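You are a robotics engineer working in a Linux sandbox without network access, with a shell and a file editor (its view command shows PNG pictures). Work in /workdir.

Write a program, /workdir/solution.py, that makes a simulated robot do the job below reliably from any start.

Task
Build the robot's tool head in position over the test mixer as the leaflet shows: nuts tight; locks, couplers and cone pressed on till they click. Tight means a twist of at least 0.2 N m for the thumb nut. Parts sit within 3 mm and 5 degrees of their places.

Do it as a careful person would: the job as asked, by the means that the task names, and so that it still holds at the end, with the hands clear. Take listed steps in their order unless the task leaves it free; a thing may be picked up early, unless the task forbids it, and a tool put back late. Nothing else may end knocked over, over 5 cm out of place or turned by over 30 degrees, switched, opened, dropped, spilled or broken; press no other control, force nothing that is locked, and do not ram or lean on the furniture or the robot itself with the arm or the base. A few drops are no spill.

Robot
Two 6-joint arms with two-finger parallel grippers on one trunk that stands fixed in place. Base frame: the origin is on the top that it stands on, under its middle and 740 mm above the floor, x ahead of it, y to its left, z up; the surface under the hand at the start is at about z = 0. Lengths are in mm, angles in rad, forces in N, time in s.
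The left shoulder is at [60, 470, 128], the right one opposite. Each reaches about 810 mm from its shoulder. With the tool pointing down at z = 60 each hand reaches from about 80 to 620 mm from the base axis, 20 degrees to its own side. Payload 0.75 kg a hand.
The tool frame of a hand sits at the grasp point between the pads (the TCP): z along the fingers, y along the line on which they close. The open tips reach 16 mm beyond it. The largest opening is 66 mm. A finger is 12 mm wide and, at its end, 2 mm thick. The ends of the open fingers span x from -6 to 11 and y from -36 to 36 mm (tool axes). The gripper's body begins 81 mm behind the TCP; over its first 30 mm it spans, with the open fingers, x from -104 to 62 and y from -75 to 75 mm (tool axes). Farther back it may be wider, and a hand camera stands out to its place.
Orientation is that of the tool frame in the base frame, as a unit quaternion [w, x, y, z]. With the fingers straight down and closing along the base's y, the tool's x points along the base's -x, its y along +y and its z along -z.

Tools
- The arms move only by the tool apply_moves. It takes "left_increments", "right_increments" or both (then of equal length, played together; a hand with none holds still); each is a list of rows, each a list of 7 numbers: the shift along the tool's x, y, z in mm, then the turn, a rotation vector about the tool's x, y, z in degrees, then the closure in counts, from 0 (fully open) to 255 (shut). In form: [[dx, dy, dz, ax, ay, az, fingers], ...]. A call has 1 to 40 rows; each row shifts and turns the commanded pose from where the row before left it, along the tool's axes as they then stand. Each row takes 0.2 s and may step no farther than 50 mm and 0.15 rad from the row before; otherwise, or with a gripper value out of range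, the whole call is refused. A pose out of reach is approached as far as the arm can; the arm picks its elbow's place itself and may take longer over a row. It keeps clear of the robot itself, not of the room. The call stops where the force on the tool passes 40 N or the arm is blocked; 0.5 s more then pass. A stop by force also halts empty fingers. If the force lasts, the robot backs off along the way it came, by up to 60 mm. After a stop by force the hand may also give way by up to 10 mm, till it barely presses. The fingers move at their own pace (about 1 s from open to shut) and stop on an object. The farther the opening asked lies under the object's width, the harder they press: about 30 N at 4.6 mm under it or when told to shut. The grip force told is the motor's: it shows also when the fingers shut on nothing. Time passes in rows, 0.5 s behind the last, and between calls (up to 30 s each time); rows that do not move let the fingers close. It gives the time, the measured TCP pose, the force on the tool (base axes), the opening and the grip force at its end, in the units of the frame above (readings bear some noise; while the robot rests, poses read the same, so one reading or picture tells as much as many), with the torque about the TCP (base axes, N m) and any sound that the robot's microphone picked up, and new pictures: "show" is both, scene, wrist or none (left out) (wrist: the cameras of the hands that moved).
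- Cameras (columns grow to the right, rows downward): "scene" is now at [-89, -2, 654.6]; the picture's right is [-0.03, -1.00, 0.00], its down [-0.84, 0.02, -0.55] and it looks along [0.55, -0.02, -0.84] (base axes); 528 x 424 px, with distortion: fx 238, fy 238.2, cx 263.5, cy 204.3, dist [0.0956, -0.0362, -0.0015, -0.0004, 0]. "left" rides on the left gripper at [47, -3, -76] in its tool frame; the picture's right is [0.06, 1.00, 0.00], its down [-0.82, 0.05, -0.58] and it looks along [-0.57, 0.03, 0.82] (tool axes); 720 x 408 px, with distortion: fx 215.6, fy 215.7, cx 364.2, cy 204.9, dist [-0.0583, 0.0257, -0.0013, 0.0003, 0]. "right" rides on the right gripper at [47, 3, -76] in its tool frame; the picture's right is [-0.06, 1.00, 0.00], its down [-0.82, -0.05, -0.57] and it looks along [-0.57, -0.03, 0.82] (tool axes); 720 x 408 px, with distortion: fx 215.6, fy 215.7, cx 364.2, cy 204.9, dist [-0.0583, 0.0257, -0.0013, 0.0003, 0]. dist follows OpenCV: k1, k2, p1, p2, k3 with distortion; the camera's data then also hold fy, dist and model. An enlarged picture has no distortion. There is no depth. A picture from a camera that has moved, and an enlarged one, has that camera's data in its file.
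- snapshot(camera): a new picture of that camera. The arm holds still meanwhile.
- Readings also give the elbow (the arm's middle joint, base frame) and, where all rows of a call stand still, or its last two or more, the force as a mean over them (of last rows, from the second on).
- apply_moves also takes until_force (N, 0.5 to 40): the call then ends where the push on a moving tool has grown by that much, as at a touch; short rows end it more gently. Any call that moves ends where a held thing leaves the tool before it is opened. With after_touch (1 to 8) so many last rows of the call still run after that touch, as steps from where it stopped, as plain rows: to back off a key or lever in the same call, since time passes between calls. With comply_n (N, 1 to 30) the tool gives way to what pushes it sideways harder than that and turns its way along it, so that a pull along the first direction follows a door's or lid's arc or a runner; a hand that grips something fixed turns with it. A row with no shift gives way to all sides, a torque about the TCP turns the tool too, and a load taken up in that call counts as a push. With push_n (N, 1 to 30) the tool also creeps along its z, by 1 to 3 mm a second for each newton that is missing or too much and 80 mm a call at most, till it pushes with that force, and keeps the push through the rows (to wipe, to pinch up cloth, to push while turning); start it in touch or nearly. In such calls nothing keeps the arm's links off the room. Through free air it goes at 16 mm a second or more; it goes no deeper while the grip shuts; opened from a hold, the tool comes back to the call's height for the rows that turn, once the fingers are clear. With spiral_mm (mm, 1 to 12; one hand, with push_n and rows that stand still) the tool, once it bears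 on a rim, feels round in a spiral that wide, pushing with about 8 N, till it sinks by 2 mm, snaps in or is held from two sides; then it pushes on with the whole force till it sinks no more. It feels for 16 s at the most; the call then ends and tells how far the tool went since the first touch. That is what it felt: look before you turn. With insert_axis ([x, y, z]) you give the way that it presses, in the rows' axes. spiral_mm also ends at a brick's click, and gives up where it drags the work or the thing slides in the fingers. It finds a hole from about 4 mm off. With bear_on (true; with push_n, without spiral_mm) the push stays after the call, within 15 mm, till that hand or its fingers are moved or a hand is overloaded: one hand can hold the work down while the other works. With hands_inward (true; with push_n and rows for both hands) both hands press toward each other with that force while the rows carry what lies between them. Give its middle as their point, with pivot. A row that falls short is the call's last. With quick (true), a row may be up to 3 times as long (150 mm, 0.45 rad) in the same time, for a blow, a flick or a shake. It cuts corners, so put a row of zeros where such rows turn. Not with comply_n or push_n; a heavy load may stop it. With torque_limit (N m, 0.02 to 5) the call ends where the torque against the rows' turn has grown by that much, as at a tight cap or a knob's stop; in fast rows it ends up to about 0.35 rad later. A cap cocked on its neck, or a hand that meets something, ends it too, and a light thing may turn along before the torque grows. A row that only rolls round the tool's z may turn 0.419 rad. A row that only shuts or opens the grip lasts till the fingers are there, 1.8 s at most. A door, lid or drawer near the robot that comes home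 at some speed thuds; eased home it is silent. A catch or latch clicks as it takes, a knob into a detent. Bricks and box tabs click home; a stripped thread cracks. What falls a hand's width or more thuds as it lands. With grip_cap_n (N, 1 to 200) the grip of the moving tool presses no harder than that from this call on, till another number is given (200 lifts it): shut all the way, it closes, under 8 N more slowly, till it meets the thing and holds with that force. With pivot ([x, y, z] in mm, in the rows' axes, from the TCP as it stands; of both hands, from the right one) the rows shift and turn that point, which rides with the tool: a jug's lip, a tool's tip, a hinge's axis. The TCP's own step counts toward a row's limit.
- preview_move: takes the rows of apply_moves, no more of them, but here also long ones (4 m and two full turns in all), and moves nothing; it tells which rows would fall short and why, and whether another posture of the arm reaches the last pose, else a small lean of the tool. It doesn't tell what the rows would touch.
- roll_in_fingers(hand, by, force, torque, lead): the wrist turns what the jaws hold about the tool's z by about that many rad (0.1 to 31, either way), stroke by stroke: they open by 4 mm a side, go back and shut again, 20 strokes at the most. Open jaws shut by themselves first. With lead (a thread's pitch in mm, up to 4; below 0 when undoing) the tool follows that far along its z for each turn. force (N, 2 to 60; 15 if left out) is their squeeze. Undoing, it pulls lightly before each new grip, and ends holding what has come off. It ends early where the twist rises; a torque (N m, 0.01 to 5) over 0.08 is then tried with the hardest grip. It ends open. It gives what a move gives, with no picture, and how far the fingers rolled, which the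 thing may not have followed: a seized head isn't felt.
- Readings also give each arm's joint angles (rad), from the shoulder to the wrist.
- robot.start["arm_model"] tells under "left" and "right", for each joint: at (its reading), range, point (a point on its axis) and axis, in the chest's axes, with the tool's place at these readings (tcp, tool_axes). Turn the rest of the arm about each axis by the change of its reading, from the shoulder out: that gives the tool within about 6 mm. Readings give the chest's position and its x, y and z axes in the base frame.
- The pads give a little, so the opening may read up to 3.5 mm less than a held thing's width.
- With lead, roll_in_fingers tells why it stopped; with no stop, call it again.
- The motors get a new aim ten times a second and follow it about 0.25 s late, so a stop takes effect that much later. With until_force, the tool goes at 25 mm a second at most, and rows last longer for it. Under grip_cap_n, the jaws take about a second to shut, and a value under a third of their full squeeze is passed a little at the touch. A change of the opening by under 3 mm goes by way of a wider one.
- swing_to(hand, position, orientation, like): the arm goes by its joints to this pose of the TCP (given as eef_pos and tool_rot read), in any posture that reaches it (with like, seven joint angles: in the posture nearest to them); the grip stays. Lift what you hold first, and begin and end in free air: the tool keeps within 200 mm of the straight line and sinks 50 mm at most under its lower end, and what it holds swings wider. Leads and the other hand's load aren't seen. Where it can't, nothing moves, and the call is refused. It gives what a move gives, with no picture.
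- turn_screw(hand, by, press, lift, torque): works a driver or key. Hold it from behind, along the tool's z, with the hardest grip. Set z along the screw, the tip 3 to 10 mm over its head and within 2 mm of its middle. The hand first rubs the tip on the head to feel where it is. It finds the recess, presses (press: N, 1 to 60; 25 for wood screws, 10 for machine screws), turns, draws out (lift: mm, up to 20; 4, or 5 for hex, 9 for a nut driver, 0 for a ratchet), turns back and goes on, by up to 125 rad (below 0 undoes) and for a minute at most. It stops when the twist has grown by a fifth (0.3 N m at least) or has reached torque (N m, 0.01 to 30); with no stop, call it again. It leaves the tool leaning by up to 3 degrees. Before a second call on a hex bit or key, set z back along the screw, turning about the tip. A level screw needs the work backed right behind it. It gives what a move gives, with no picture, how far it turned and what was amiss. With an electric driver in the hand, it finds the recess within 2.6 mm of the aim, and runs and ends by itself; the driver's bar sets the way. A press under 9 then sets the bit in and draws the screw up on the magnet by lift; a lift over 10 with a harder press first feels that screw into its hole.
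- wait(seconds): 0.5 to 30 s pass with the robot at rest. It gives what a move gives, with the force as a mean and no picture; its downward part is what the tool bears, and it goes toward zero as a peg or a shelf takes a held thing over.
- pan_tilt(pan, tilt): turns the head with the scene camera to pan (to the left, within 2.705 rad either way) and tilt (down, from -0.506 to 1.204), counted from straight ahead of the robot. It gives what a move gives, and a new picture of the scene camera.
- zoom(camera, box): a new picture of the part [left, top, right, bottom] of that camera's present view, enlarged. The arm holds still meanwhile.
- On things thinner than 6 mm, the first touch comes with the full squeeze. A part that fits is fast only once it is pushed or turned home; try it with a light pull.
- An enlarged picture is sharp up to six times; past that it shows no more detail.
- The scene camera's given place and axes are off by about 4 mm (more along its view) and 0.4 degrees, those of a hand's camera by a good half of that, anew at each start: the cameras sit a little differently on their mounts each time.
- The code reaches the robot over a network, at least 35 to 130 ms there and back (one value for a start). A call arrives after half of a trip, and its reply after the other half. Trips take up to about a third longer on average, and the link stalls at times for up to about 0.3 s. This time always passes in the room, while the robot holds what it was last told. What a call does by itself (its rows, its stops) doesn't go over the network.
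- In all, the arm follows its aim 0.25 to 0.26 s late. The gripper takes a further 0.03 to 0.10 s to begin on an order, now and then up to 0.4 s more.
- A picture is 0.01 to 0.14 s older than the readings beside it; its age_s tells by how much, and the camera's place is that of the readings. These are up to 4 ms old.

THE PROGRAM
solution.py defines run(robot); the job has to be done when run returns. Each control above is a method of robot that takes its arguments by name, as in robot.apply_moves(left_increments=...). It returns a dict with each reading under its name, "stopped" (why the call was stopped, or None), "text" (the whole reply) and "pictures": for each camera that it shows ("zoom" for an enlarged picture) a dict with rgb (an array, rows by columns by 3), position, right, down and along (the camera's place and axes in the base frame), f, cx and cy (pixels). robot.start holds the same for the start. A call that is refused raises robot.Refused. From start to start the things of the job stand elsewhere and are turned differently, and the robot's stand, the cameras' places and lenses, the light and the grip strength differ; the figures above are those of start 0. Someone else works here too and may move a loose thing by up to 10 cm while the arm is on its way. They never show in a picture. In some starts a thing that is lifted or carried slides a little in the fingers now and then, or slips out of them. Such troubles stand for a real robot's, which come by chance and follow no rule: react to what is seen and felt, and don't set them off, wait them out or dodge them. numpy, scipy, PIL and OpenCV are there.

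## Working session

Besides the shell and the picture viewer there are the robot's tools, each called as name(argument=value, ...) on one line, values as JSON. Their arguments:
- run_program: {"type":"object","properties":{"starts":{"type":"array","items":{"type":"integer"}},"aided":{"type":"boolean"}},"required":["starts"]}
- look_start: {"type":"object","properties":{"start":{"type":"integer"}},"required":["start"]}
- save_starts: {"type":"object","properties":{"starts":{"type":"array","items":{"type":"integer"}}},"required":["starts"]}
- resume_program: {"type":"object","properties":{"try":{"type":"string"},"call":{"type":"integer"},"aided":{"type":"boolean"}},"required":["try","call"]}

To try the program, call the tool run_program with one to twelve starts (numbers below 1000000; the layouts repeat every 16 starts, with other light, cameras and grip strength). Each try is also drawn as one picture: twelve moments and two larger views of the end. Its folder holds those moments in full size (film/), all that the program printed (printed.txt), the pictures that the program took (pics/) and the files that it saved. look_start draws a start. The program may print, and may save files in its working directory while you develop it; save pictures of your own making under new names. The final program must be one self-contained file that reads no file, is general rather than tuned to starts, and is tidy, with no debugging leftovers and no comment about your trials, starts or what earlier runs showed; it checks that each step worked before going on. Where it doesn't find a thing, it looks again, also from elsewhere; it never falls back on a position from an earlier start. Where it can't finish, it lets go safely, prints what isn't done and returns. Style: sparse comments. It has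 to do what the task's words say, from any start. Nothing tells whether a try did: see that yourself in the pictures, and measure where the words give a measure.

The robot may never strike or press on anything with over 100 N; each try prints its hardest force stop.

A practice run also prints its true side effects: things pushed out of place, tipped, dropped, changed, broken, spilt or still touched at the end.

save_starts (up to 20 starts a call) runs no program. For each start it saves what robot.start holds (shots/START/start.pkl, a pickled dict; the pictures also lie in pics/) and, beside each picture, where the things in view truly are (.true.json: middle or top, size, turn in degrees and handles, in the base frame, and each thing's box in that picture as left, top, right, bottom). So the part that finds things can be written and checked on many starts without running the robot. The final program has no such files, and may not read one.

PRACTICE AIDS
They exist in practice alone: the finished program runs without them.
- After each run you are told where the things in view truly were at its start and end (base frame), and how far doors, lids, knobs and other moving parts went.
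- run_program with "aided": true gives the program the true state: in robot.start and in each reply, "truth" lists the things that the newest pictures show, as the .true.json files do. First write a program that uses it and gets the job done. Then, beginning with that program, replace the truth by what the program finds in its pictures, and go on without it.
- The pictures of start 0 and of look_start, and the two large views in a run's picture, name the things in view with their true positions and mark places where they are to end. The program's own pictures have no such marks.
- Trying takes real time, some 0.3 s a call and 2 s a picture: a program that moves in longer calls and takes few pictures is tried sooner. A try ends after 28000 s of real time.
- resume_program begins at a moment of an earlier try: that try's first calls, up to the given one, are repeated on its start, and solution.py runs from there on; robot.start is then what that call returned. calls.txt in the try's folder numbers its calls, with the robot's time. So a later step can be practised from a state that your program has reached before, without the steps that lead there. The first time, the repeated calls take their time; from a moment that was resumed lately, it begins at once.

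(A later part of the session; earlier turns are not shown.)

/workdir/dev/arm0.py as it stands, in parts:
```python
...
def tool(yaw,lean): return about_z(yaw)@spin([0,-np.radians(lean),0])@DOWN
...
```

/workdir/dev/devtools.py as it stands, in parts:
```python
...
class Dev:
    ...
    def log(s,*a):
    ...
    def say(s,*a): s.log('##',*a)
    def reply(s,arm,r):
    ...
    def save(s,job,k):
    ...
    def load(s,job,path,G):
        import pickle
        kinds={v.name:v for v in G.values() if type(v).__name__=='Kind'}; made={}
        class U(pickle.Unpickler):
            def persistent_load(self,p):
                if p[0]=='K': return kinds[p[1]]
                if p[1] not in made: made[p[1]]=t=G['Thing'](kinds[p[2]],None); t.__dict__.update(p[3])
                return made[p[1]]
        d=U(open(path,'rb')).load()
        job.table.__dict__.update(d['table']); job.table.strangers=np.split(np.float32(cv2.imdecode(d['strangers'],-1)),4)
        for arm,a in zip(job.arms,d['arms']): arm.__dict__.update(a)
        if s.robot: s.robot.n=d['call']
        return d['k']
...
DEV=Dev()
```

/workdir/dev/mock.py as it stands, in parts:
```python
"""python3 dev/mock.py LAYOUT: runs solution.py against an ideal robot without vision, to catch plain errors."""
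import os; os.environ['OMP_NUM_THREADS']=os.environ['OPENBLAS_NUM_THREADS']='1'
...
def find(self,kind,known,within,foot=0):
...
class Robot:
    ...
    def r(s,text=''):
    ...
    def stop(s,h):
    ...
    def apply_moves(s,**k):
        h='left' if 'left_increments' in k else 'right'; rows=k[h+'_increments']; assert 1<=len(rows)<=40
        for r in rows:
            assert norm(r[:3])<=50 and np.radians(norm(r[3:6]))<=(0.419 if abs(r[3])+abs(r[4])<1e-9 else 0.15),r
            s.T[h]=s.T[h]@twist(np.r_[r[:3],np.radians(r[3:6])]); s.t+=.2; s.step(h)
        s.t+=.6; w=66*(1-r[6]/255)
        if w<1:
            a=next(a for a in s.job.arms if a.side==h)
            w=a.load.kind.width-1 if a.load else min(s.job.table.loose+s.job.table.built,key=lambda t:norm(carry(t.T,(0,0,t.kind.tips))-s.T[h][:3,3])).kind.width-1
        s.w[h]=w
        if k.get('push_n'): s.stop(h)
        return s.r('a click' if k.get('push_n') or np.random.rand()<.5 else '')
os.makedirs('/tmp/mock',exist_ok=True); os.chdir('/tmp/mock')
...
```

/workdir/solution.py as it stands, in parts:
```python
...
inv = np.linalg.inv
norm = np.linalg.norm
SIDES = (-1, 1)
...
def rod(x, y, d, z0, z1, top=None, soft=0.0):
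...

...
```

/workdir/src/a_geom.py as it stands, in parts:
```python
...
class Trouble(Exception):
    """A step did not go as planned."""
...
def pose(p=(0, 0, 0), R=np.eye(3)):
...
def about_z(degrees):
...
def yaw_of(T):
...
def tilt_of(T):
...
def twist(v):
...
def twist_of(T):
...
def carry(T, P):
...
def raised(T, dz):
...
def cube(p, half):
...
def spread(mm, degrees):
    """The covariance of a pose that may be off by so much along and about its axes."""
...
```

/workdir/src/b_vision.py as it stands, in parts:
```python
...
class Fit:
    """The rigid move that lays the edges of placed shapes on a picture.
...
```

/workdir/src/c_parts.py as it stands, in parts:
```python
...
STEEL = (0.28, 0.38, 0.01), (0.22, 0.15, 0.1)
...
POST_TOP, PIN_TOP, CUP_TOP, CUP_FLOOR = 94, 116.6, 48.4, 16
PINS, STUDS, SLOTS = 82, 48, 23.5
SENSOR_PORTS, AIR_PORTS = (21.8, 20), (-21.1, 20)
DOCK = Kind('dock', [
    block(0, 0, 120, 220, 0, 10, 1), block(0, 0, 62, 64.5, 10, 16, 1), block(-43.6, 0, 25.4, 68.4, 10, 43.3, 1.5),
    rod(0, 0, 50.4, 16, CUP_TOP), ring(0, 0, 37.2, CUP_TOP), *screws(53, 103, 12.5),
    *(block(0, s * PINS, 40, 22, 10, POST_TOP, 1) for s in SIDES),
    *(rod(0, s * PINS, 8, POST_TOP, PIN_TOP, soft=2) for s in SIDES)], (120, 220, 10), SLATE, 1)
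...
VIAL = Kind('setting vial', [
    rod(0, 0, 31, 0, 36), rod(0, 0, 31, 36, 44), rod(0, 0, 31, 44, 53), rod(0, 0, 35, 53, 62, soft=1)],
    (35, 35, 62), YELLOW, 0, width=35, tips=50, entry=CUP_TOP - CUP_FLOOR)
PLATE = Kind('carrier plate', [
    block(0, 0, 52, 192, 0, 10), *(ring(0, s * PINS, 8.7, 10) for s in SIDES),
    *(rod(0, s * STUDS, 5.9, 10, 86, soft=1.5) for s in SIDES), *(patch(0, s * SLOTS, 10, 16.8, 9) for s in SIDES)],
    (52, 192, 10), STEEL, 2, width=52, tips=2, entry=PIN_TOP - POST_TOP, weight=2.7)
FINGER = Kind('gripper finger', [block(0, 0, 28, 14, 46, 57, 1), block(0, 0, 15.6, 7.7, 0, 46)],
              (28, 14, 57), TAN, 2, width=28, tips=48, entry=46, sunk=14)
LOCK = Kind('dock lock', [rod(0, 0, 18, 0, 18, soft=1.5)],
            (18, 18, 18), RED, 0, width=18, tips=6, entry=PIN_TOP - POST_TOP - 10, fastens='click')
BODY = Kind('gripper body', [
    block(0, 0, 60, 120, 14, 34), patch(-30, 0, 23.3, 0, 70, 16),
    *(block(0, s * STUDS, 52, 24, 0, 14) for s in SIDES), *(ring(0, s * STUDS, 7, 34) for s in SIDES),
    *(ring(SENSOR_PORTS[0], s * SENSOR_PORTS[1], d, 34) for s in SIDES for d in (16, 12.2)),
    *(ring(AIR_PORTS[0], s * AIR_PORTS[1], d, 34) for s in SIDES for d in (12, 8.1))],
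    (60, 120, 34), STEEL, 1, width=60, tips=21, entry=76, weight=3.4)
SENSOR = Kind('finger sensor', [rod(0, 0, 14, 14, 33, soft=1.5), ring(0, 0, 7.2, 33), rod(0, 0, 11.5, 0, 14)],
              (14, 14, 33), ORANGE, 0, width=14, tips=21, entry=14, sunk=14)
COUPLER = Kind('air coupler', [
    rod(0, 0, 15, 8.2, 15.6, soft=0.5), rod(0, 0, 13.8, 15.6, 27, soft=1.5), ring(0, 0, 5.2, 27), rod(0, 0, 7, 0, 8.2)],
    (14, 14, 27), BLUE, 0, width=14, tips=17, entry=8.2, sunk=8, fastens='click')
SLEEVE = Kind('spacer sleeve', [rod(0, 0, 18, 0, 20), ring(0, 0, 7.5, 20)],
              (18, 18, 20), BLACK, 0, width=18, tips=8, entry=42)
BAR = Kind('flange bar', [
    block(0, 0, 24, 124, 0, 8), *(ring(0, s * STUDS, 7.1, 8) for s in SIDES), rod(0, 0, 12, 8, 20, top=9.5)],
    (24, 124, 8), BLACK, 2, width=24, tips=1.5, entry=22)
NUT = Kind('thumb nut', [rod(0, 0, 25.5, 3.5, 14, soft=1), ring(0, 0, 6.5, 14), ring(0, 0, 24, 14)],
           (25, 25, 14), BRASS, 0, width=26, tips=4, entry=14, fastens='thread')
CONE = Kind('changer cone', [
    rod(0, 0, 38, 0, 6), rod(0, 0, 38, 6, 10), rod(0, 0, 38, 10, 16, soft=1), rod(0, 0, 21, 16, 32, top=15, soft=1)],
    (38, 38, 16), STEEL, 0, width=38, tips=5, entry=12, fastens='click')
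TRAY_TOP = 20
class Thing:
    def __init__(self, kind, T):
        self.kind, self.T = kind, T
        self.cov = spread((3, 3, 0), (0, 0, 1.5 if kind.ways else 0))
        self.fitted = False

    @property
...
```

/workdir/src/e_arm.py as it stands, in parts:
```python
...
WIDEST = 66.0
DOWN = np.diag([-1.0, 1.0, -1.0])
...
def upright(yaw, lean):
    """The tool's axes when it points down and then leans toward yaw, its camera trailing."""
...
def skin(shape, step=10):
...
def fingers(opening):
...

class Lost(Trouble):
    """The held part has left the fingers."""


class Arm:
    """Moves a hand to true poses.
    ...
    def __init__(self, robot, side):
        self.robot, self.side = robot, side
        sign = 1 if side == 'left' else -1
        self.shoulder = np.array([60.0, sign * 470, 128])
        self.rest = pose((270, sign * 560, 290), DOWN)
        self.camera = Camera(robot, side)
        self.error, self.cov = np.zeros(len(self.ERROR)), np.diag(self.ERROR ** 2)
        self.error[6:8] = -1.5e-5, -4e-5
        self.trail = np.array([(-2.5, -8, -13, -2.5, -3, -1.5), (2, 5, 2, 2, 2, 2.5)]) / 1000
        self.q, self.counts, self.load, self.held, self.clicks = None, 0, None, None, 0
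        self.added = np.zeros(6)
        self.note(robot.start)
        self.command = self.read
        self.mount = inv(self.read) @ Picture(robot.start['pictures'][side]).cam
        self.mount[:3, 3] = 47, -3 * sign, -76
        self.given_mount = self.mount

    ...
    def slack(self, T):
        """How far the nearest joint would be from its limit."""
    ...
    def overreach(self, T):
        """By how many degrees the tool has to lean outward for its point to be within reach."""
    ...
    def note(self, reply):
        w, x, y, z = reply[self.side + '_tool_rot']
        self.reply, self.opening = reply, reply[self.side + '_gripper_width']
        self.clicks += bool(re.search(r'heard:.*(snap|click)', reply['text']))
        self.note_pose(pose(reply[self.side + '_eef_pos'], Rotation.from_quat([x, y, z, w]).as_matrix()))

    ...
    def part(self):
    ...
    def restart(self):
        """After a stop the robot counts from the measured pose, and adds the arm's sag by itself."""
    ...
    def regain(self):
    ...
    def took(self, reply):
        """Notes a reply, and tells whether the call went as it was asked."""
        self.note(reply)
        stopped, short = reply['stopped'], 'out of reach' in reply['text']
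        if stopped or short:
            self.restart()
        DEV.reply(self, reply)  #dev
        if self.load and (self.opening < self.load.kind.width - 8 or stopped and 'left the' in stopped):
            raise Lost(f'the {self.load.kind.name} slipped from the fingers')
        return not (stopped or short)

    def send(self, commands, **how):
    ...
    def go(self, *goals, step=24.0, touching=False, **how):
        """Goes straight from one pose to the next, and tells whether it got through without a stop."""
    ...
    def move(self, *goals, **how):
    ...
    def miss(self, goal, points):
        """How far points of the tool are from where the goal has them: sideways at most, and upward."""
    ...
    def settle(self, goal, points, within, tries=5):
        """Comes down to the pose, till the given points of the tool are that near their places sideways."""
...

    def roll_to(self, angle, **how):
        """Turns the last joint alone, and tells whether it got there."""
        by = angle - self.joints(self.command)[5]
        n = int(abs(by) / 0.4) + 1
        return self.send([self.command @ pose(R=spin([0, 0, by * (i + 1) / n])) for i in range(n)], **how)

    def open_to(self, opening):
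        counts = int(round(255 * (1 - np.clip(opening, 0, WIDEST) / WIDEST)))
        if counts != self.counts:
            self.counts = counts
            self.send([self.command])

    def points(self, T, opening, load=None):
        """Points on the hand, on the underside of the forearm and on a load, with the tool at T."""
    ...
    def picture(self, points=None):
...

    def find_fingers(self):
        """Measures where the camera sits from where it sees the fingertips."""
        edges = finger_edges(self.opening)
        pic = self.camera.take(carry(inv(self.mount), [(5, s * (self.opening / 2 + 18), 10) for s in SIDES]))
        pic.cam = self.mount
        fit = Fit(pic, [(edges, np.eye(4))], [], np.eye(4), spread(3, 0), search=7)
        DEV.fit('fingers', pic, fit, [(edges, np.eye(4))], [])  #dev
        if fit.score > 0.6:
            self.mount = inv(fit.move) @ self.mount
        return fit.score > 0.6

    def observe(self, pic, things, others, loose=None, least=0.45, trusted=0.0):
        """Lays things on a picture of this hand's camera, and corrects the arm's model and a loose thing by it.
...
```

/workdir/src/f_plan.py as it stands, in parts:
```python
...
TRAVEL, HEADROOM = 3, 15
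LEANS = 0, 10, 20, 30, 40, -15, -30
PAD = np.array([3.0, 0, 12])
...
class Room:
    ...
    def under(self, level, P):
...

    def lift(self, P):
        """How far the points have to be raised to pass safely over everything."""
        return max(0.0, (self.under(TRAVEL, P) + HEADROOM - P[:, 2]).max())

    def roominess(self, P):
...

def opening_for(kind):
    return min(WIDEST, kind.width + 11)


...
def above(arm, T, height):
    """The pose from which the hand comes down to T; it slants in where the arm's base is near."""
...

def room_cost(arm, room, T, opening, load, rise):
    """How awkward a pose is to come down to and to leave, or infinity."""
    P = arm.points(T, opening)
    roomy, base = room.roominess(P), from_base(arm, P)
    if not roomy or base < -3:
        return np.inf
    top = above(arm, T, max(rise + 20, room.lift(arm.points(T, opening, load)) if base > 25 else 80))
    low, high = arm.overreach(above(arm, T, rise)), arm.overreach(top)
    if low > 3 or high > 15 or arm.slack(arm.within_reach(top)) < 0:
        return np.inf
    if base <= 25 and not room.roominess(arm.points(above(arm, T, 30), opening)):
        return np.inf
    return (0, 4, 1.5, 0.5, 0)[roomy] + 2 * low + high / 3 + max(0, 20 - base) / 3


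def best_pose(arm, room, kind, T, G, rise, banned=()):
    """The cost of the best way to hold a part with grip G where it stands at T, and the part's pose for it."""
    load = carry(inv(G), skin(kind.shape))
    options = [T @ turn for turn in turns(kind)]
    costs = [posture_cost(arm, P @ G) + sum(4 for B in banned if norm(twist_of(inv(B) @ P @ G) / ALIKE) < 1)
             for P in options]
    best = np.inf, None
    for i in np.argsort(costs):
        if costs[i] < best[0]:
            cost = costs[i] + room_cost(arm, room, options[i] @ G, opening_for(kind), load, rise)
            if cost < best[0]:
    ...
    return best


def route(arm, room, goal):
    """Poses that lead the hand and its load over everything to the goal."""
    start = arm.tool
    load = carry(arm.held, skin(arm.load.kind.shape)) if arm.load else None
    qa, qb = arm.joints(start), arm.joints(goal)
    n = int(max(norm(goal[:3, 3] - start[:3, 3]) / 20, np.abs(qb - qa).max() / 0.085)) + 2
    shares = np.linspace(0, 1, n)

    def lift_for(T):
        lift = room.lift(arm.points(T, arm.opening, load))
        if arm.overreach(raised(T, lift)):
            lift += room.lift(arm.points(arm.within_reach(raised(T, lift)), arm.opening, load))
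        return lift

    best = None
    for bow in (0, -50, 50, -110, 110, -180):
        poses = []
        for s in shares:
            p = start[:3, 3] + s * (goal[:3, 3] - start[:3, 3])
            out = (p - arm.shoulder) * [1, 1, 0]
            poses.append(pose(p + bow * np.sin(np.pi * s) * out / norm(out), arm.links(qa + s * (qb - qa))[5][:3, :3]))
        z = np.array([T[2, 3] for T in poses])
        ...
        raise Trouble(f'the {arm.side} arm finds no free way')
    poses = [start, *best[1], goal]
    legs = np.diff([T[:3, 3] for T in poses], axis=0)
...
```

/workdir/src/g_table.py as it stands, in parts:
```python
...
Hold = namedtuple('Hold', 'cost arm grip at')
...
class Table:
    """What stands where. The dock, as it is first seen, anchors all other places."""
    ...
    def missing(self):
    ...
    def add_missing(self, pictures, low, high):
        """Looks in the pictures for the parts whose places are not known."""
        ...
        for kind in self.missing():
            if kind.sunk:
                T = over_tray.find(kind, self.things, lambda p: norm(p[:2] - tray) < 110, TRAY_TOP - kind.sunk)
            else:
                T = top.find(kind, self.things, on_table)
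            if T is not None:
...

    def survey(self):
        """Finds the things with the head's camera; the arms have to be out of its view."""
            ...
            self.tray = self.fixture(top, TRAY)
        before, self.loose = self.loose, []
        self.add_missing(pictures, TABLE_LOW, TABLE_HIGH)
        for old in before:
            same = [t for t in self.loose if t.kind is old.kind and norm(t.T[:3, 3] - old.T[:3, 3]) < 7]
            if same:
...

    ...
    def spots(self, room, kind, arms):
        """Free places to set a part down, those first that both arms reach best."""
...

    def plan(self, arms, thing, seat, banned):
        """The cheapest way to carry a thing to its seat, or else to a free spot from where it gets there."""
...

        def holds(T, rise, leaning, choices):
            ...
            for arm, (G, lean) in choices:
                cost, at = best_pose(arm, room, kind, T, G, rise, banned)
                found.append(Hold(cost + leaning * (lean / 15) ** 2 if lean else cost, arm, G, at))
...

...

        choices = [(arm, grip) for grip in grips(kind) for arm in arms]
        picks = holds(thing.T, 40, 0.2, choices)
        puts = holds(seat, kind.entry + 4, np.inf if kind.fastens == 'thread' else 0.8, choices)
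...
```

```bash
cd /workdir && rm src/h_job.py && cat > src/h_hands.py <<'E'
from g_table import *  #dev


# ---------------------------------------------------------------- looking and handling

class Hands:
    def __init__(self, robot):
        self.robot, self.table = robot, Table(robot)
        self.arms = [Arm(robot, 'right'), Arm(robot, 'left')]

    def heard(self, sound):
        return sum(arm.sounds.count(sound) for arm in self.arms)

    def park(self, arm):
        if norm(arm.tool[:3, 3] - arm.rest[:3, 3]) > 40:
            self.travel(arm, arm.rest)

    def travel(self, arm, goal):
        if goal is not arm.rest:
            self.park(self.arms[arm is self.arms[0]])
        arm.regain()
        arm.move(*route(arm, self.table.room(), goal), step=30)

    def viewpoint(self, arm, point, swing=0):
        """A pose from which the hand's camera overlooks the point."""
        toward = point[:2] - arm.shoulder[:2]
        yaw = np.degrees(np.arctan2(toward[1], toward[0])) + swing
        room = self.table.room()
        for back in (30, 70, 110, 150, 190, 230):
            T = pose((*point[:2], max(190, point[2] + 90)), about_z(yaw)) @ pose((-back, 0, 0), DOWN)
            T = raised(T, room.lift(arm.points(T, WIDEST)))
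            if arm.slack(T) > 0.15 and norm(T[:2, 3] - arm.shoulder[:2]) > 190:
                return T
        return None

    def overlook(self, point):
        """Takes the nearer hand to where it sees the point."""
        arm = self.arms[int(point[1] > 0)]
        goal = self.viewpoint(arm, point)
        if goal is None:
            return None
        self.travel(arm, goal)
        arm.open_to(WIDEST)
        return arm

    def calibrate(self, arm):
        """Learns how the arm truly stands, from views of the large things."""
        table = self.table
        if not any(arm.find_fingers(opening) for opening in (40, 55, 25)):
            raise Trouble(f"the {arm.side} hand's camera does not make out the fingers")
        arm.open_to(WIDEST)
        large = [t for t in table.things if t.kind.radius > 60 and t is not table.dock and t.kind is not BAR]
        near = min(large, key=lambda t: norm(t.T[:3, 3] - arm.shoulder))
        seen = 0
        for mark, swing in (near, 0), (table.dock, 0), (table.dock, 45), (table.dock, -45), (near, -60), (near, 60):
            goal = self.viewpoint(arm, mark.middle, swing)
            if goal is not None:
                self.travel(arm, goal)
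                pic = arm.picture(cube(mark.middle, np.array([1, 1, 0]) * (mark.kind.radius + (0 if seen else 60))))
                seen += arm.observe(pic, [mark], table.others(mark), None if mark is table.dock else mark,
                                    trusted=mark.kind.radius > 100)
        if seen < 3:
            raise Trouble(f"the {arm.side} hand's camera does not make out the things")

    def search(self):
        """Looks with the hands' cameras for parts that the head's camera does not find."""
        behind_dock = carry(self.table.dock.T, [(90, -100, 0), (90, 100, 0)])
        for point in *behind_dock, *(np.array([x, y, 0.0]) for y in (-250, -500, 250, 500, 0) for x in (420, 200)):
            if self.table.missing() and (arm := self.overlook(point)):
                self.table.add_missing([arm.picture()], point[:2] - 220, point[:2] + 220)

    def sight(self, arm, thing, margin):
        pic = arm.picture(cube(thing.middle, np.ptp(np.vstack(thing.solids), axis=0) / 2 + [margin, margin, 0]))
        if not arm.observe(pic, [thing], self.table.others(thing), thing):
            self.table.loose.remove(thing)
            raise Trouble(f'the {thing.kind.name} is not where it was')

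    def sight_load(self, arm, pic):
        """Corrects where the part sits in the fingers."""
        load, frame = [(arm.load.kind.shape, arm.part)], arm.tool @ pose(PAD)
        others = [t.placed for t in self.table.assembly]
        snug = Fit(pic, load, others, frame, spread((0.6, 0.4, 0.4), (0.4, 0.7, 0.5)), search=2)
        slid = Fit(pic, load, others, frame, spread((3, 0.4, 4), (0.4, 8, 0.5)), search=10, reach=3)
        fit = slid if slid.score > snug.score + 0.2 and slid.count > 40 else snug
        DEV.log('  slid', slid.score, slid.x * [1, 1, 1, 57.3, 57.3, 57.3], 'snug', snug.score)  #dev
        DEV.fit('held ' + arm.load.kind.name, pic, fit, load, others)  #dev
        if np.abs(fit.x * [1, 1, 1, 57.3, 57.3, 57.3]).max() > 1.5: DEV.say('SLID', fit.score, fit.x * [1, 1, 1, 57.3, 57.3, 57.3])  #dev
        if fit.score > 0.4:
            arm.held = inv(arm.tool) @ fit.move @ arm.part

    def close_look(self, arm):
        kind = arm.load.kind
        pic = arm.picture(np.vstack([carry(arm.part, kind.corners), cube(carry(arm.part, (0, 0, -15)), 35)]))
        self.sight_load(arm, pic)
        return pic

    def sight_assembly(self, arm, pic, extra):
        things = self.table.assembly
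        return arm.observe(pic, things, [*self.table.others(*things), *extra], least=0.35, trusted=0.6)

    def pick(self, thing, way):
        arm, kind = way.arm, thing.kind
        grip = inv(thing.T) @ way.start @ way.grip
        over = kind.face[2] - kind.tips
        self.travel(arm, above(arm, thing.T @ grip, over + 50))
        arm.open_to(opening_for(kind))
        self.sight(arm, thing, 40)
        arm.move(above(arm, thing.T @ grip, over + 7), step=15)
        self.sight(arm, thing, 12)
        arm.settle(above(arm, thing.T @ grip, over + 7), PAD, 1.5)
        arm.move(thing.T @ grip, step=6)
        arm.settle(thing.T @ grip, PAD, 1.2, tries=2)
        arm.open_to(0)
        DEV.say('gripped', kind.name, arm.opening)  #dev
        self.table.loose.remove(thing)
        if not -5 < arm.opening - kind.width < 2:
            self.let_go(arm, kind)
            raise Trouble(f'the fingers did not close well on the {kind.name}')
        off = twist_of(pose(-PAD) @ inv(arm.tool) @ thing.T @ grip @ pose(PAD)) * [1, 0, 1, 0, 1, 0]
        arm.load, arm.held = thing, pose(PAD) @ twist(off) @ pose(-PAD) @ inv(way.grip)
        DEV.log('  off', off * [1, 1, 1, 57.3, 57.3, 57.3])  #dev
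        arm.move(above(arm, arm.tool, thing.caught + 6), step=5)
        arm.move(above(arm, arm.tool, 45), step=12)

    def let_go(self, arm, kind):
        arm.load = None
        arm.open_to(opening_for(kind))
        arm.go(above(arm, arm.tool, kind.face[2] - kind.tips + 12), step=8)

    def set_down(self, arm, spot):
        kind = arm.load.kind
        self.travel(arm, raised(spot, 16) @ inv(arm.held))
        self.close_look(arm)
        arm.go(raised(spot, -2) @ inv(arm.held), step=4, touching=True)
        self.table.loose.append(Thing(kind, pose((*arm.part[:2, 3], 0), about_z(yaw_of(arm.part)))))
        self.let_go(arm, kind)
E
cat > src/i_mount.py <<'E'
from h_hands import *  #dev


# ---------------------------------------------------------------- mounting

THREAD, LIGHT_GRIP, FULL_GRIP, TIGHT = 6.0, 4, 200, 0.28


def pair(x, y, z):
    return [(x, s * y, z) for s in SIDES]


def height(arm, seat):
    return arm.part[2, 3] - seat[2, 3]


class Fitter(Hands):
    def mount(self, arm, seat):
        """Puts the held part on its seat."""
        kind, clicks = arm.load.kind, self.heard('snap')
        for _ in range(3):
            self.line_up(arm, seat)
            if self.insert(arm, seat):
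                break
            self.withdraw(arm, seat)
        else:
            raise Trouble(f'the {kind.name} does not go in')
        if kind.fastens == 'click':
            self.press(arm, seat @ inv(arm.held), clicks)
        arm.go(raised(arm.tool, 0.5), step=3, touching=True)
        self.let_go(arm, kind)
        thing = self.inspect(arm, kind, seat)
        if thing not in self.table.built:
            raise Trouble(f'the {kind.name} did not stay on its seat')
        thing.fast |= self.heard('snap') > clicks and kind.fastens == 'click'

    def line_up(self, arm, seat):
        """Brings the held part to just over its mate."""
        kind = arm.load.kind
        hover = raised(seat, kind.entry + 20) @ inv(arm.held)
        asides = [(45, 90), (45, -90)] if kind.face[0] > 45 else [(0, 0)]
        views = [pose(hover[:3, :2] @ aside * [1, 1, 0]) @ hover for aside in asides]
        seen = False
        for view in sorted(views, key=lambda T: norm(T[:3, 3] - arm.tool[:3, 3])):
            if arm.overreach(view) < 15:
                self.travel(arm, view)
                pic = arm.picture(None if kind.ways else cube(seat[:3, 3], 70))
                self.sight_load(arm, pic)
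                seen |= self.sight_assembly(arm, pic, [(kind.shape, arm.part)])
        if not seen:
            raise Trouble('the dock is not to be seen')
        if arm.slack(seat @ inv(arm.held)) < 0 or self.table.room().blocks(arm.points(seat @ inv(arm.held), kind.width)):
            raise Trouble(f'the {kind.name} has slid too far in the fingers')
        if len(asides) > 1:
            self.travel(arm, raised(seat, kind.entry + 20) @ inv(arm.held))
        arm.move(raised(seat, kind.entry + 6) @ inv(arm.held), step=8)
        pic = self.close_look(arm)
        if len(asides) == 1:
            self.sight_assembly(arm, pic, [(kind.shape, arm.part)])
        feet = pair(0, 0.4 * kind.face[1] if kind.radius > 40 else 0, 0)
        arm.settle(raised(seat, kind.entry + 4) @ inv(arm.held), carry(arm.held, feet), 0.6)

    def insert(self, arm, seat):
        """Lowers the held part to where it rests, and tells whether it got there."""
        kind = arm.load.kind
        rest = THREAD if kind.fastens == 'thread' else 0
        for force in (10, 14, 17):
            self.lower(arm, seat, rest - 3)
            DEV.say('lowered', kind.name, arm.part[:3, 3] - seat[:3, 3])  #dev
            if height(arm, seat) > rest + 2.5:
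                down = arm.read[:3, :3].T @ (0, 0, -1)
                arm.send([arm.command] * 2, push_n=force, spiral_mm=3, insert_axis=down.tolist())
                arm.restart()
                DEV.say('felt', kind.name, arm.part[:3, 3] - seat[:3, 3])  #dev
            self.close_look(arm)
            DEV.say('stands', arm.part[:3, 3] - seat[:3, 3], float(tilt_of(arm.part)))  #dev
            if not rest + 3.5 < height(arm, seat) < kind.entry - 2.5:
                break
        return height(arm, seat) <= rest + 3.5

    @staticmethod
    def lower(arm, seat, end):
        """Lowers the held part in short stages, till it is at that height over its seat or is held up."""
        aim = height(arm, seat)
        while aim > end:
            aim = max(end, aim - 9)
            if not arm.go(raised(seat, aim) @ inv(arm.held), step=3, touching=True) or height(arm, seat) > aim + 5:
                break

    @staticmethod
    def withdraw(arm, seat):
        arm.go(raised(arm.tool, max(4, arm.load.kind.entry + 8 - height(arm, seat))), step=4, touching=True)

    def press(self, arm, goal, clicks):
        """Presses harder and harder on toward the goal, till something clicks."""
        for depth in range(4, 28, 3):
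            if self.heard('snap') > clicks or arm.force[2] > 26 or not arm.go(raised(goal, -depth), step=2, touching=True):
                break
        DEV.say('pressed', self.heard('snap') - clicks, depth, arm.force)  #dev

    def rise_of(self, arm, kind, seat):
        """Where a part stands on or over its seat, or None."""
        pic = arm.picture(cube(carry(seat, (0, 0, kind.height / 2)), max(45, kind.radius + 10) + np.array([0, 0, kind.entry / 2])))
        if not self.sight_assembly(arm, pic, [(kind.shape, seat)]):
            raise Trouble('the dock is not to be seen')
        others = [t.placed for t in self.table.assembly if norm(t.T[:3, 3] - seat[:3, 3]) > 1]
        best = None
        for rise in np.arange(0, kind.entry + 6, 5):
            T = raised(seat, rise)
            fit = Fit(pic, [(kind.shape, T)], others, T, spread((0.8, 0.8, 3), (1.5, 1.5, 1)), search=4)
            if fit.score > (best[0].score + 0.08 if best else 0.5):
                best = fit, T
        if best: DEV.fit('check ' + kind.name, pic, best[0], [(kind.shape, best[1])], others)  #dev
        if best: DEV.say('checked', kind.name, best[0].score, (best[0].move @ best[1])[:3, 3] - seat[:3, 3])  #dev
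        return best and best[0].move @ best[1]

    def inspect(self, arm, kind, seat):
        """Notes a part that is on its seat as built, and one that is caught above it as loose."""
        T = self.rise_of(arm, kind, seat)
        if T is None:
            return None
        rise = T[2, 3] - seat[2, 3]
        if rise < 2.8 + (THREAD if kind.fastens else 0):
            self.table.built.append(thing := Thing(kind, seat))
        else:
            self.table.loose.append(thing := Thing(kind, T))
            thing.caught, thing.cov = max(0, kind.entry - rise), spread(1, 1)
        return thing

    def reach_for(self, thing, tool_poses, opening):
        """The arm that best gets at a built part, and its pose there."""
        room = self.table.room(thing)
        holds = [Hold(cost + (lean / 15) ** 2, arm, G, at) for arm in self.arms for G, lean in tool_poses
                 for cost, at in [best_pose(arm, room, thing.kind, thing.T, G, 10, opening)]]
        best = min(holds, key=lambda h: h.cost)
        if best.cost == np.inf:
            raise Trouble(f'no hand gets at the {thing.kind.name}')
        return best.arm, best.at @ best.grip

    def push_home(self, thing):
        """Presses on a part with the fingertips."""
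        arm, goal = self.reach_for(thing, list(pokes(thing.kind)), 0)
        clicks = self.heard('snap')
        self.travel(arm, raised(goal, 30))
        self.sight_assembly(arm, arm.picture(cube(thing.middle, 70)), [])
        arm.open_to(0)
        arm.settle(raised(goal, 8), PAD, 1.0)
        self.press(arm, goal, clicks)
        arm.go(raised(goal, 30), step=8)
        arm.open_to(40)
        return self.heard('snap') > clicks

    def screw(self, nut):
        """Runs a nut down and tightens it. A hard grip could lever the locks off, so it comes last."""
        arm, _ = self.reach_for(nut, [(pose((0, 0, 22), DOWN), 0)], opening_for(nut.kind))
        out = nut.T[:2, 3] - arm.shoulder[:2]
        goal = pose(nut.T[:3, 3] + (0, 0, 21.5), upright(np.degrees(np.arctan2(out[1], out[0])), 0))
        if norm(arm.tool[:3, 3] - goal[:3, 3]) > 45:
            self.travel(arm, raised(goal, 25))
        arm.open_to(opening_for(nut.kind))
        for _ in range(3):
            arm.move(raised(goal, 18))
            T = self.rise_of(arm, nut.kind, nut.T)
            if T is None:
                self.table.built.remove(nut)
                raise Trouble('a nut is not on its stud')
            goal[:2, 3], left = T[:2, 3], T[2, 3] - nut.T[2, 3]
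            if left < 0.9:
                break
            for _ in range(round(min(left, THREAD) / 0.8 - 0.4)):
                self.stroke(arm, goal, 2.5, 0.4, LIGHT_GRIP)
        stops = 0
        for _ in range(16):
            stops += self.stroke(arm, goal, 0.45, 0.08, FULL_GRIP, torque_limit=TIGHT)
            if stops == 2:
                break
        arm.go(raised(arm.tool, 22), step=8)
        T = self.rise_of(arm, nut.kind, nut.T)
        return stops == 2 and T is not None and T[2, 3] - nut.T[2, 3] < 2

    @staticmethod
    def stroke(arm, goal, half, pace, grip, **how):
        """One turn of the wrist with the nut in the fingers; tells whether the twist stopped it."""
        aside, high = arm.miss(goal, np.zeros(3))
        if aside > 3.5:
            arm.move(raised(arm.tool, 16), raised(goal, 16), step=8)
        arm.settle(goal, np.zeros(3), 1.0, tries=3)
        arm.roll_to(-half)
        arm.open_to(0, grip_cap_n=grip)
        held = abs(arm.opening - NUT.width) < 3
        w = arm.opening  #dev
        stopped = held and not arm.roll_to(half, pace, **how)
        tight = stopped and 'torque' in (arm.reply['stopped'] or '')
        DEV.say('stroke', grip, w, arm.opening, arm.reply[arm.side + '_finger_force'], float(arm.q[5]), arm.reply[arm.side + '_wrist_torque'][2], arm.force, arm.tool[:3, 3] - goal[:3, 3])  #dev
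        arm.open_to(opening_for(NUT), grip_cap_n=FULL_GRIP)
        arm.roll_to(0.0)
        return tight
E
cat > src/j_job.py <<'E'
from i_mount import *  #dev


# ---------------------------------------------------------------- the job

# The leaflet's steps: the part, what it goes on, and its seats on that.
STEPS = [
    (VIAL, DOCK, [(0, 0, CUP_FLOOR)]),
    (PLATE, DOCK, [(0, 0, POST_TOP)]),
    (FINGER, PLATE, pair(0, SLOTS, -36)),
    (LOCK, DOCK, pair(0, PINS, POST_TOP + 10)),
    (BODY, PLATE, [(0, 0, 10)]),
    (SENSOR, BODY, pair(*SENSOR_PORTS, 20)),
    (COUPLER, BODY, pair(*AIR_PORTS, 25.8)),
    (SLEEVE, PLATE, pair(0, STUDS, 44)),
    (BAR, PLATE, [(0, 0, 64)]),
    (NUT, PLATE, pair(0, STUDS, 72)),
    (CONE, BAR, [(0, 0, 8)]),
]


class Job(Fitter):
    def __init__(self, robot):
        super().__init__(robot)
        self.banned, self.pops, self.tried_seat = [], 0, None

    def prepare(self):
        for arm in self.arms:
            arm.swing(arm.rest)
        self.table.survey()
        for arm in self.arms:
            self.calibrate(arm)
        self.search()

    def seats(self, parent, places):
        """The seats of a step that are still empty."""
        base = next(t for t in self.table.assembly if t.kind is parent)
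        seats = [pose(carry(base.T, p), self.table.dock.T[:3, :3]) for p in places]
        return [T for T in seats if all(norm(t.T[:3, 3] - T[:3, 3]) > 4 for t in self.table.built)]

    def advance(self, kind, seats):
        """Takes one part of the kind to its seat, or nearer to it."""
        things = [t for t in self.table.loose if t.kind is kind]
        if not things:
            raise Trouble(f'no {kind.name} is to be seen')
        ways = [[self.table.plan(self.arms, t, seat, self.banned) for seat in seats] for t in things]
        order = min(permutations(range(len(seats)), len(things)),
                    key=lambda order: sum(min(row[k].cost, 99) for row, k in zip(ways, order)))
        thing, way = min(((t, row[k]) for t, row, k in zip(things, ways, order)), key=lambda o: o[1].cost)
        if way.cost == np.inf:
            raise Trouble(f'no hand gets at the {kind.name}')
        DEV.say('carry', kind.name, way.arm.side, way.cost, thing.T[:3, 3], way.end[:3, 3], 'lean', float(180 - tilt_of(way.grip)))  #dev
        self.banned.append(way.start @ way.grip)
        self.pick(thing, way)
        self.banned[-1] = way.end @ way.grip
        if way.end[2, 3] > 0:
            self.tried_seat = kind, way.end
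            self.mount(way.arm, way.end)
            self.tried_seat = None
        else:
            self.set_down(way.arm, way.end)
        self.banned.pop()

    def fasten(self):
        """Tightens or presses on what is not fast yet, and presses on again what may have come off."""
        for thing in self.table.built:
            if not thing.fast:
                thing.fast = self.screw(thing) if thing.kind.fastens == 'thread' else self.push_home(thing)
                if not thing.fast:
                    raise Trouble(f'the {thing.kind.name} is not fast')
        off = self.heard('pop') - self.pops
        for thing in self.table.built:
            if off > 0 and thing.kind.fastens == 'click':
                off -= self.push_home(thing)
        self.pops = self.heard('pop')

    def clear_hand(self, arm):
        """Puts down what the hand holds, and takes it to its resting place."""
        if arm.load:
            kind = arm.load.kind
            if self.tried_seat and norm(arm.part[:2, 3] - self.tried_seat[1][:2, 3]) < 12:
                self.withdraw(arm, self.tried_seat[1])
            self.set_down(arm, self.table.spot_for(arm))
        if norm(arm.tool[:3, 3] - arm.rest[:3, 3]) > 40:
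            arm.go(above(arm, arm.tool, np.clip(130 - arm.tool[2, 3], 20, 80)), step=10)
            self.park(arm)

    def recover(self):
        for arm in self.arms:
            self.clear_hand(arm)
        self.table.survey()
        if self.tried_seat and self.tried_seat[0] in self.table.missing():
            kind, seat = self.tried_seat
            self.inspect(self.overlook(carry(seat, (0, 0, kind.height))), kind, seat)
        self.tried_seat = None
        self.search()

    def do_step(self, kind, parent, places):
        troubles = 0
        while True:
            try:
                if troubles % 2:
                    troubles += 1
                    self.recover()
                self.fasten()
                if not (seats := self.seats(parent, places)):
                    return
                self.advance(kind, seats)
            except (Trouble, self.robot.Refused) as trouble:
                DEV.say('TROUBLE', trouble)  #dev
                troubles += 1
                if troubles > 7:
                    raise

    def build(self):
        first = DEV.load(self, DEV.resume, globals()) if DEV.resume else None  #dev
        if first is None:  #dev
            self.prepare()  #dev
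        for k, step in enumerate(STEPS):
            if k < (first or 0): continue  #dev
            DEV.save(self, k)  #dev
            if k >= DEV.stop: break  #dev
            self.do_step(*step)
        for arm in self.arms:
            self.park(arm)


def run(robot):
    robot = DEV.start(robot, globals())  #dev
    try:
        Job(robot).build()
    except (Trouble, robot.Refused) as trouble:
        print('Not done:', trouble)
E
python3 - <<'E'
def sub(f,a,b):
    s=open(f).read(); assert a in s,(f,a); open(f,'w').write(s.replace(a,b))
f='src/e_arm.py'
sub(f,"self.held, self.clicks = None, 0, None, None, 0\n        self.added = np.zeros(6)","self.held = None, 0, None, None\n        self.added, self.sounds = np.zeros(6), []")
sub(f,"        self.clicks += bool(re.search(r'heard:.*(snap|click)', reply['text']))\n","        self.force = np.array(reply[self.side + '_wrist_force'])\n        self.sounds += re.findall(r'\\w+', ' '.join(re.findall(r'heard:(.*)', reply['text'])))\n")
sub(f,"def roll_to(self, angle, **how):","def roll_to(self, angle, pace=0.4, **how):")
sub(f,"n = int(abs(by) / 0.4) + 1","n = int(abs(by) / pace) + 1")
sub(f,"def open_to(self, opening):","def open_to(self, opening, **how):")
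sub(f,"            self.send([self.command])\n","            self.send([self.command], **how)\n")
sub(f,'''    def find_fingers(self):
        """Measures where the camera sits from where it sees the fingertips."""
''','''    def find_fingers(self, opening):
        """Measures where the camera sits from where it sees the fingertips."""
        self.open_to(opening)
''')
sub(f,"            raise Lost(f'the {self.load.kind.name} slipped from the fingers')","            name, self.load = self.load.kind.name, None\n            raise Trouble(f'the {name} slipped from the fingers')")
sub(f,'''class Lost(Trouble):
    """The held part has left the fingers."""


''','')
f='src/c_parts.py'
sub(f,"        self.fitted = False\n","        self.caught, self.fast = kind.sunk, not kind.fastens\n")
sub(f,"""    rod(0, 0, 38, 0, 6), rod(0, 0, 38, 6, 10), rod(0, 0, 38, 10, 16, soft=1), rod(0, 0, 21, 16, 32, top=15, soft=1)],
    (38, 38, 16), STEEL, 0, width=38,""","""    rod(0, 0, 40, 0, 6), rod(0, 0, 40, 6, 10), rod(0, 0, 40, 10, 16, soft=1), rod(0, 0, 21.5, 16, 32, top=15, soft=1)],
    (40, 40, 16), STEEL, 0, width=40,""")
f='src/f_plan.py'
sub(f,'''    def lift(self, P):
        """How far the points have to be raised to pass safely over everything."""
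        return max(0.0, (self.under(TRAVEL, P) + HEADROOM - P[:, 2]).max())
''','''    def lift(self, P, level=TRAVEL):
        """How far the points have to be raised to pass safely over everything."""
        return max(0.0, (self.under(level, P) + HEADROOM - P[:, 2]).max())

    def blocks(self, P):
        return (self.under(0, P) > P[:, 2] + 3).sum() > 5
''')
sub(f,'''def opening_for(kind):''','''def pokes(kind):
    """Poses of the tool, in a round part's axes, that put the shut fingertips on its top."""
    for lean in LEANS:
        yield pose((-0.15 * kind.face[0] * np.sign(lean), 0, kind.height), upright(0, lean)) @ pose((-4, 0, -16.5)), lean


def opening_for(kind):''')
sub(f,"def best_pose(arm, room, kind, T, G, rise, banned=()):","def best_pose(arm, room, kind, T, G, rise, opening, banned=()):")
sub(f,"options[i] @ G, opening_for(kind), load, rise)","options[i] @ G, opening, load, rise)")
sub(f,"""    top = above(arm, T, max(rise + 20, room.lift(arm.points(T, opening, load)) if base > 25 else 80))
    low, high""","""    lift = room.lift(arm.points(T, opening, load)) if base > 25 else 80
    if arm.overreach(raised(T, lift)) > 15 and beside(arm, room, raised(T, rise), opening, load) is not None:
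        lift, roomy = rise, 1
    top = above(arm, T, max(rise + 20, lift))
    low, high""")
sub(f,'''def room_cost(''','''def beside(arm, room, T, opening, load):
    """The nearest pose beside T from which the hand can rise over everything, or None."""
    P = arm.points(T, opening, load)
    for far in (20, 45):
        for a in np.radians(np.arange(0, 360, 45)):
            shift = far * np.array([np.cos(a), np.sin(a), 0])
            S = pose(shift) @ T
            if (arm.overreach(raised(S, room.lift(P + shift))) < 10 and arm.slack(S) > 0
                    and all(room.lift(P + share * shift, 0) < HEADROOM - 5 for share in (0.25, 0.5, 0.75, 1))):
                return S
    return None


def room_cost(''')
sub(f,"""    start = arm.tool
    load = carry(arm.held, skin(arm.load.kind.shape)) if arm.load else None
    qa, qb""","""    load = carry(arm.held, skin(arm.load.kind.shape)) if arm.load else None
    ends = arm.tool, goal

    def clear_of_tall(T):
        hemmed = arm.overreach(raised(T, room.lift(arm.points(T, arm.opening, load)))) > 15
        S = beside(arm, room, T, arm.opening, load) if hemmed else None
        return T if S is None else S

    start, goal = map(clear_of_tall, ends)
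    qa, qb""")
sub(f,"poses = [start, *best[1], goal]","poses = [ends[0], *([] if start is ends[0] else [start]), *best[1], goal, *([] if goal is ends[1] else [ends[1]])]")
sub(f,"""    for bow in (0, -50, 50, -110, 110, -180):
        poses = []
        for s in shares:
            p = start[:3, 3] + s * (goal[:3, 3] - start[:3, 3])
            out = (p - arm.shoulder) * [1, 1, 0]
""","""    for bow, ahead in (0, 0), (-50, 0), (50, 0), (50, 1), (-110, 0), (110, 0), (110, 1), (-110, 1), (-180, 0):
        poses = []
        for s in shares:
            p = start[:3, 3] + s * (goal[:3, 3] - start[:3, 3])
            out = np.eye(3)[0] if ahead else (p - arm.shoulder) * [1, 1, 0]
""")
f='src/g_table.py'
sub(f,"best_pose(arm, room, kind, T, G, rise, banned)","best_pose(arm, room, kind, T, G, rise, opening_for(kind), banned)")
sub(f,"picks = holds(thing.T, 40, 0.2, choices)","picks = holds(thing.T, max(40, thing.caught + 6), 0.2, choices)")
sub(f,"    def plan(self","""    def spot_for(self, arm):
        \"\"\"A free place for the part in this hand.\"\"\"
        kind, room = arm.load.kind, self.room()
        for spot in self.spots(room, kind, [arm]):
            cost, at = best_pose(arm, room, kind, spot, inv(arm.held), 40, opening_for(kind))
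            if cost < 4:
                return at
        raise Trouble(f'there is no room for the {kind.name}')

    def plan(self""")
sub(f,"""            if kind.sunk:
                T = over_tray.find(kind, self.things, lambda p: norm(p[:2] - tray) < 110, TRAY_TOP - kind.sunk)
            else:
""","""            T = None
            if kind.sunk:
                T = over_tray.find(kind, self.things, lambda p: norm(p[:2] - tray) < 110, TRAY_TOP - kind.sunk)
            if T is None:
""")
sub(f,"        before, self.loose = self.loose, []","        before, self.loose = self.loose, [t for t in self.loose if t.T[2, 3] > TRAY_TOP]")
sub(f,"        for old in before:\n","        for old in [t for t in before if t not in self.loose]:\n")
sub('dev/devtools.py',"arm.__dict__.update(a)","arm.__dict__.update(a)\n        job.pops=job.heard('pop')")
sub('dev/devtools.py',"t.__dict__.update(p[3])","t.fast=True; t.__dict__.update(p[3])")
s=open('dev/mock.py').read()
s=s.replace("return s.r('a click' if k.get('push_n') or np.random.rand()<.5 else '')","r=s.r('heard: snap' if np.random.rand()<.3 else 'heard: pop' if np.random.rand()<.01 else '')\n        if k.get('torque_limit'): r['stopped']='torque'; s.stop(h)\n        return r")
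open('dev/mock.py','w').write(s)
E
python3 dev/build.py; export MALLOC_TRIM_THRESHOLD_=1000000000 MALLOC_MMAP_THRESHOLD_=1000000000; time python3 dev/mock.py 2; grep TROUBLE /tmp/mock/dev.txt
```

```text
1716 lines
done 17 built; sim 773 s 382 calls 136 pics; cpu 59
real	1m2.274s
user	0m50.347s
sys	0m6.179s
```

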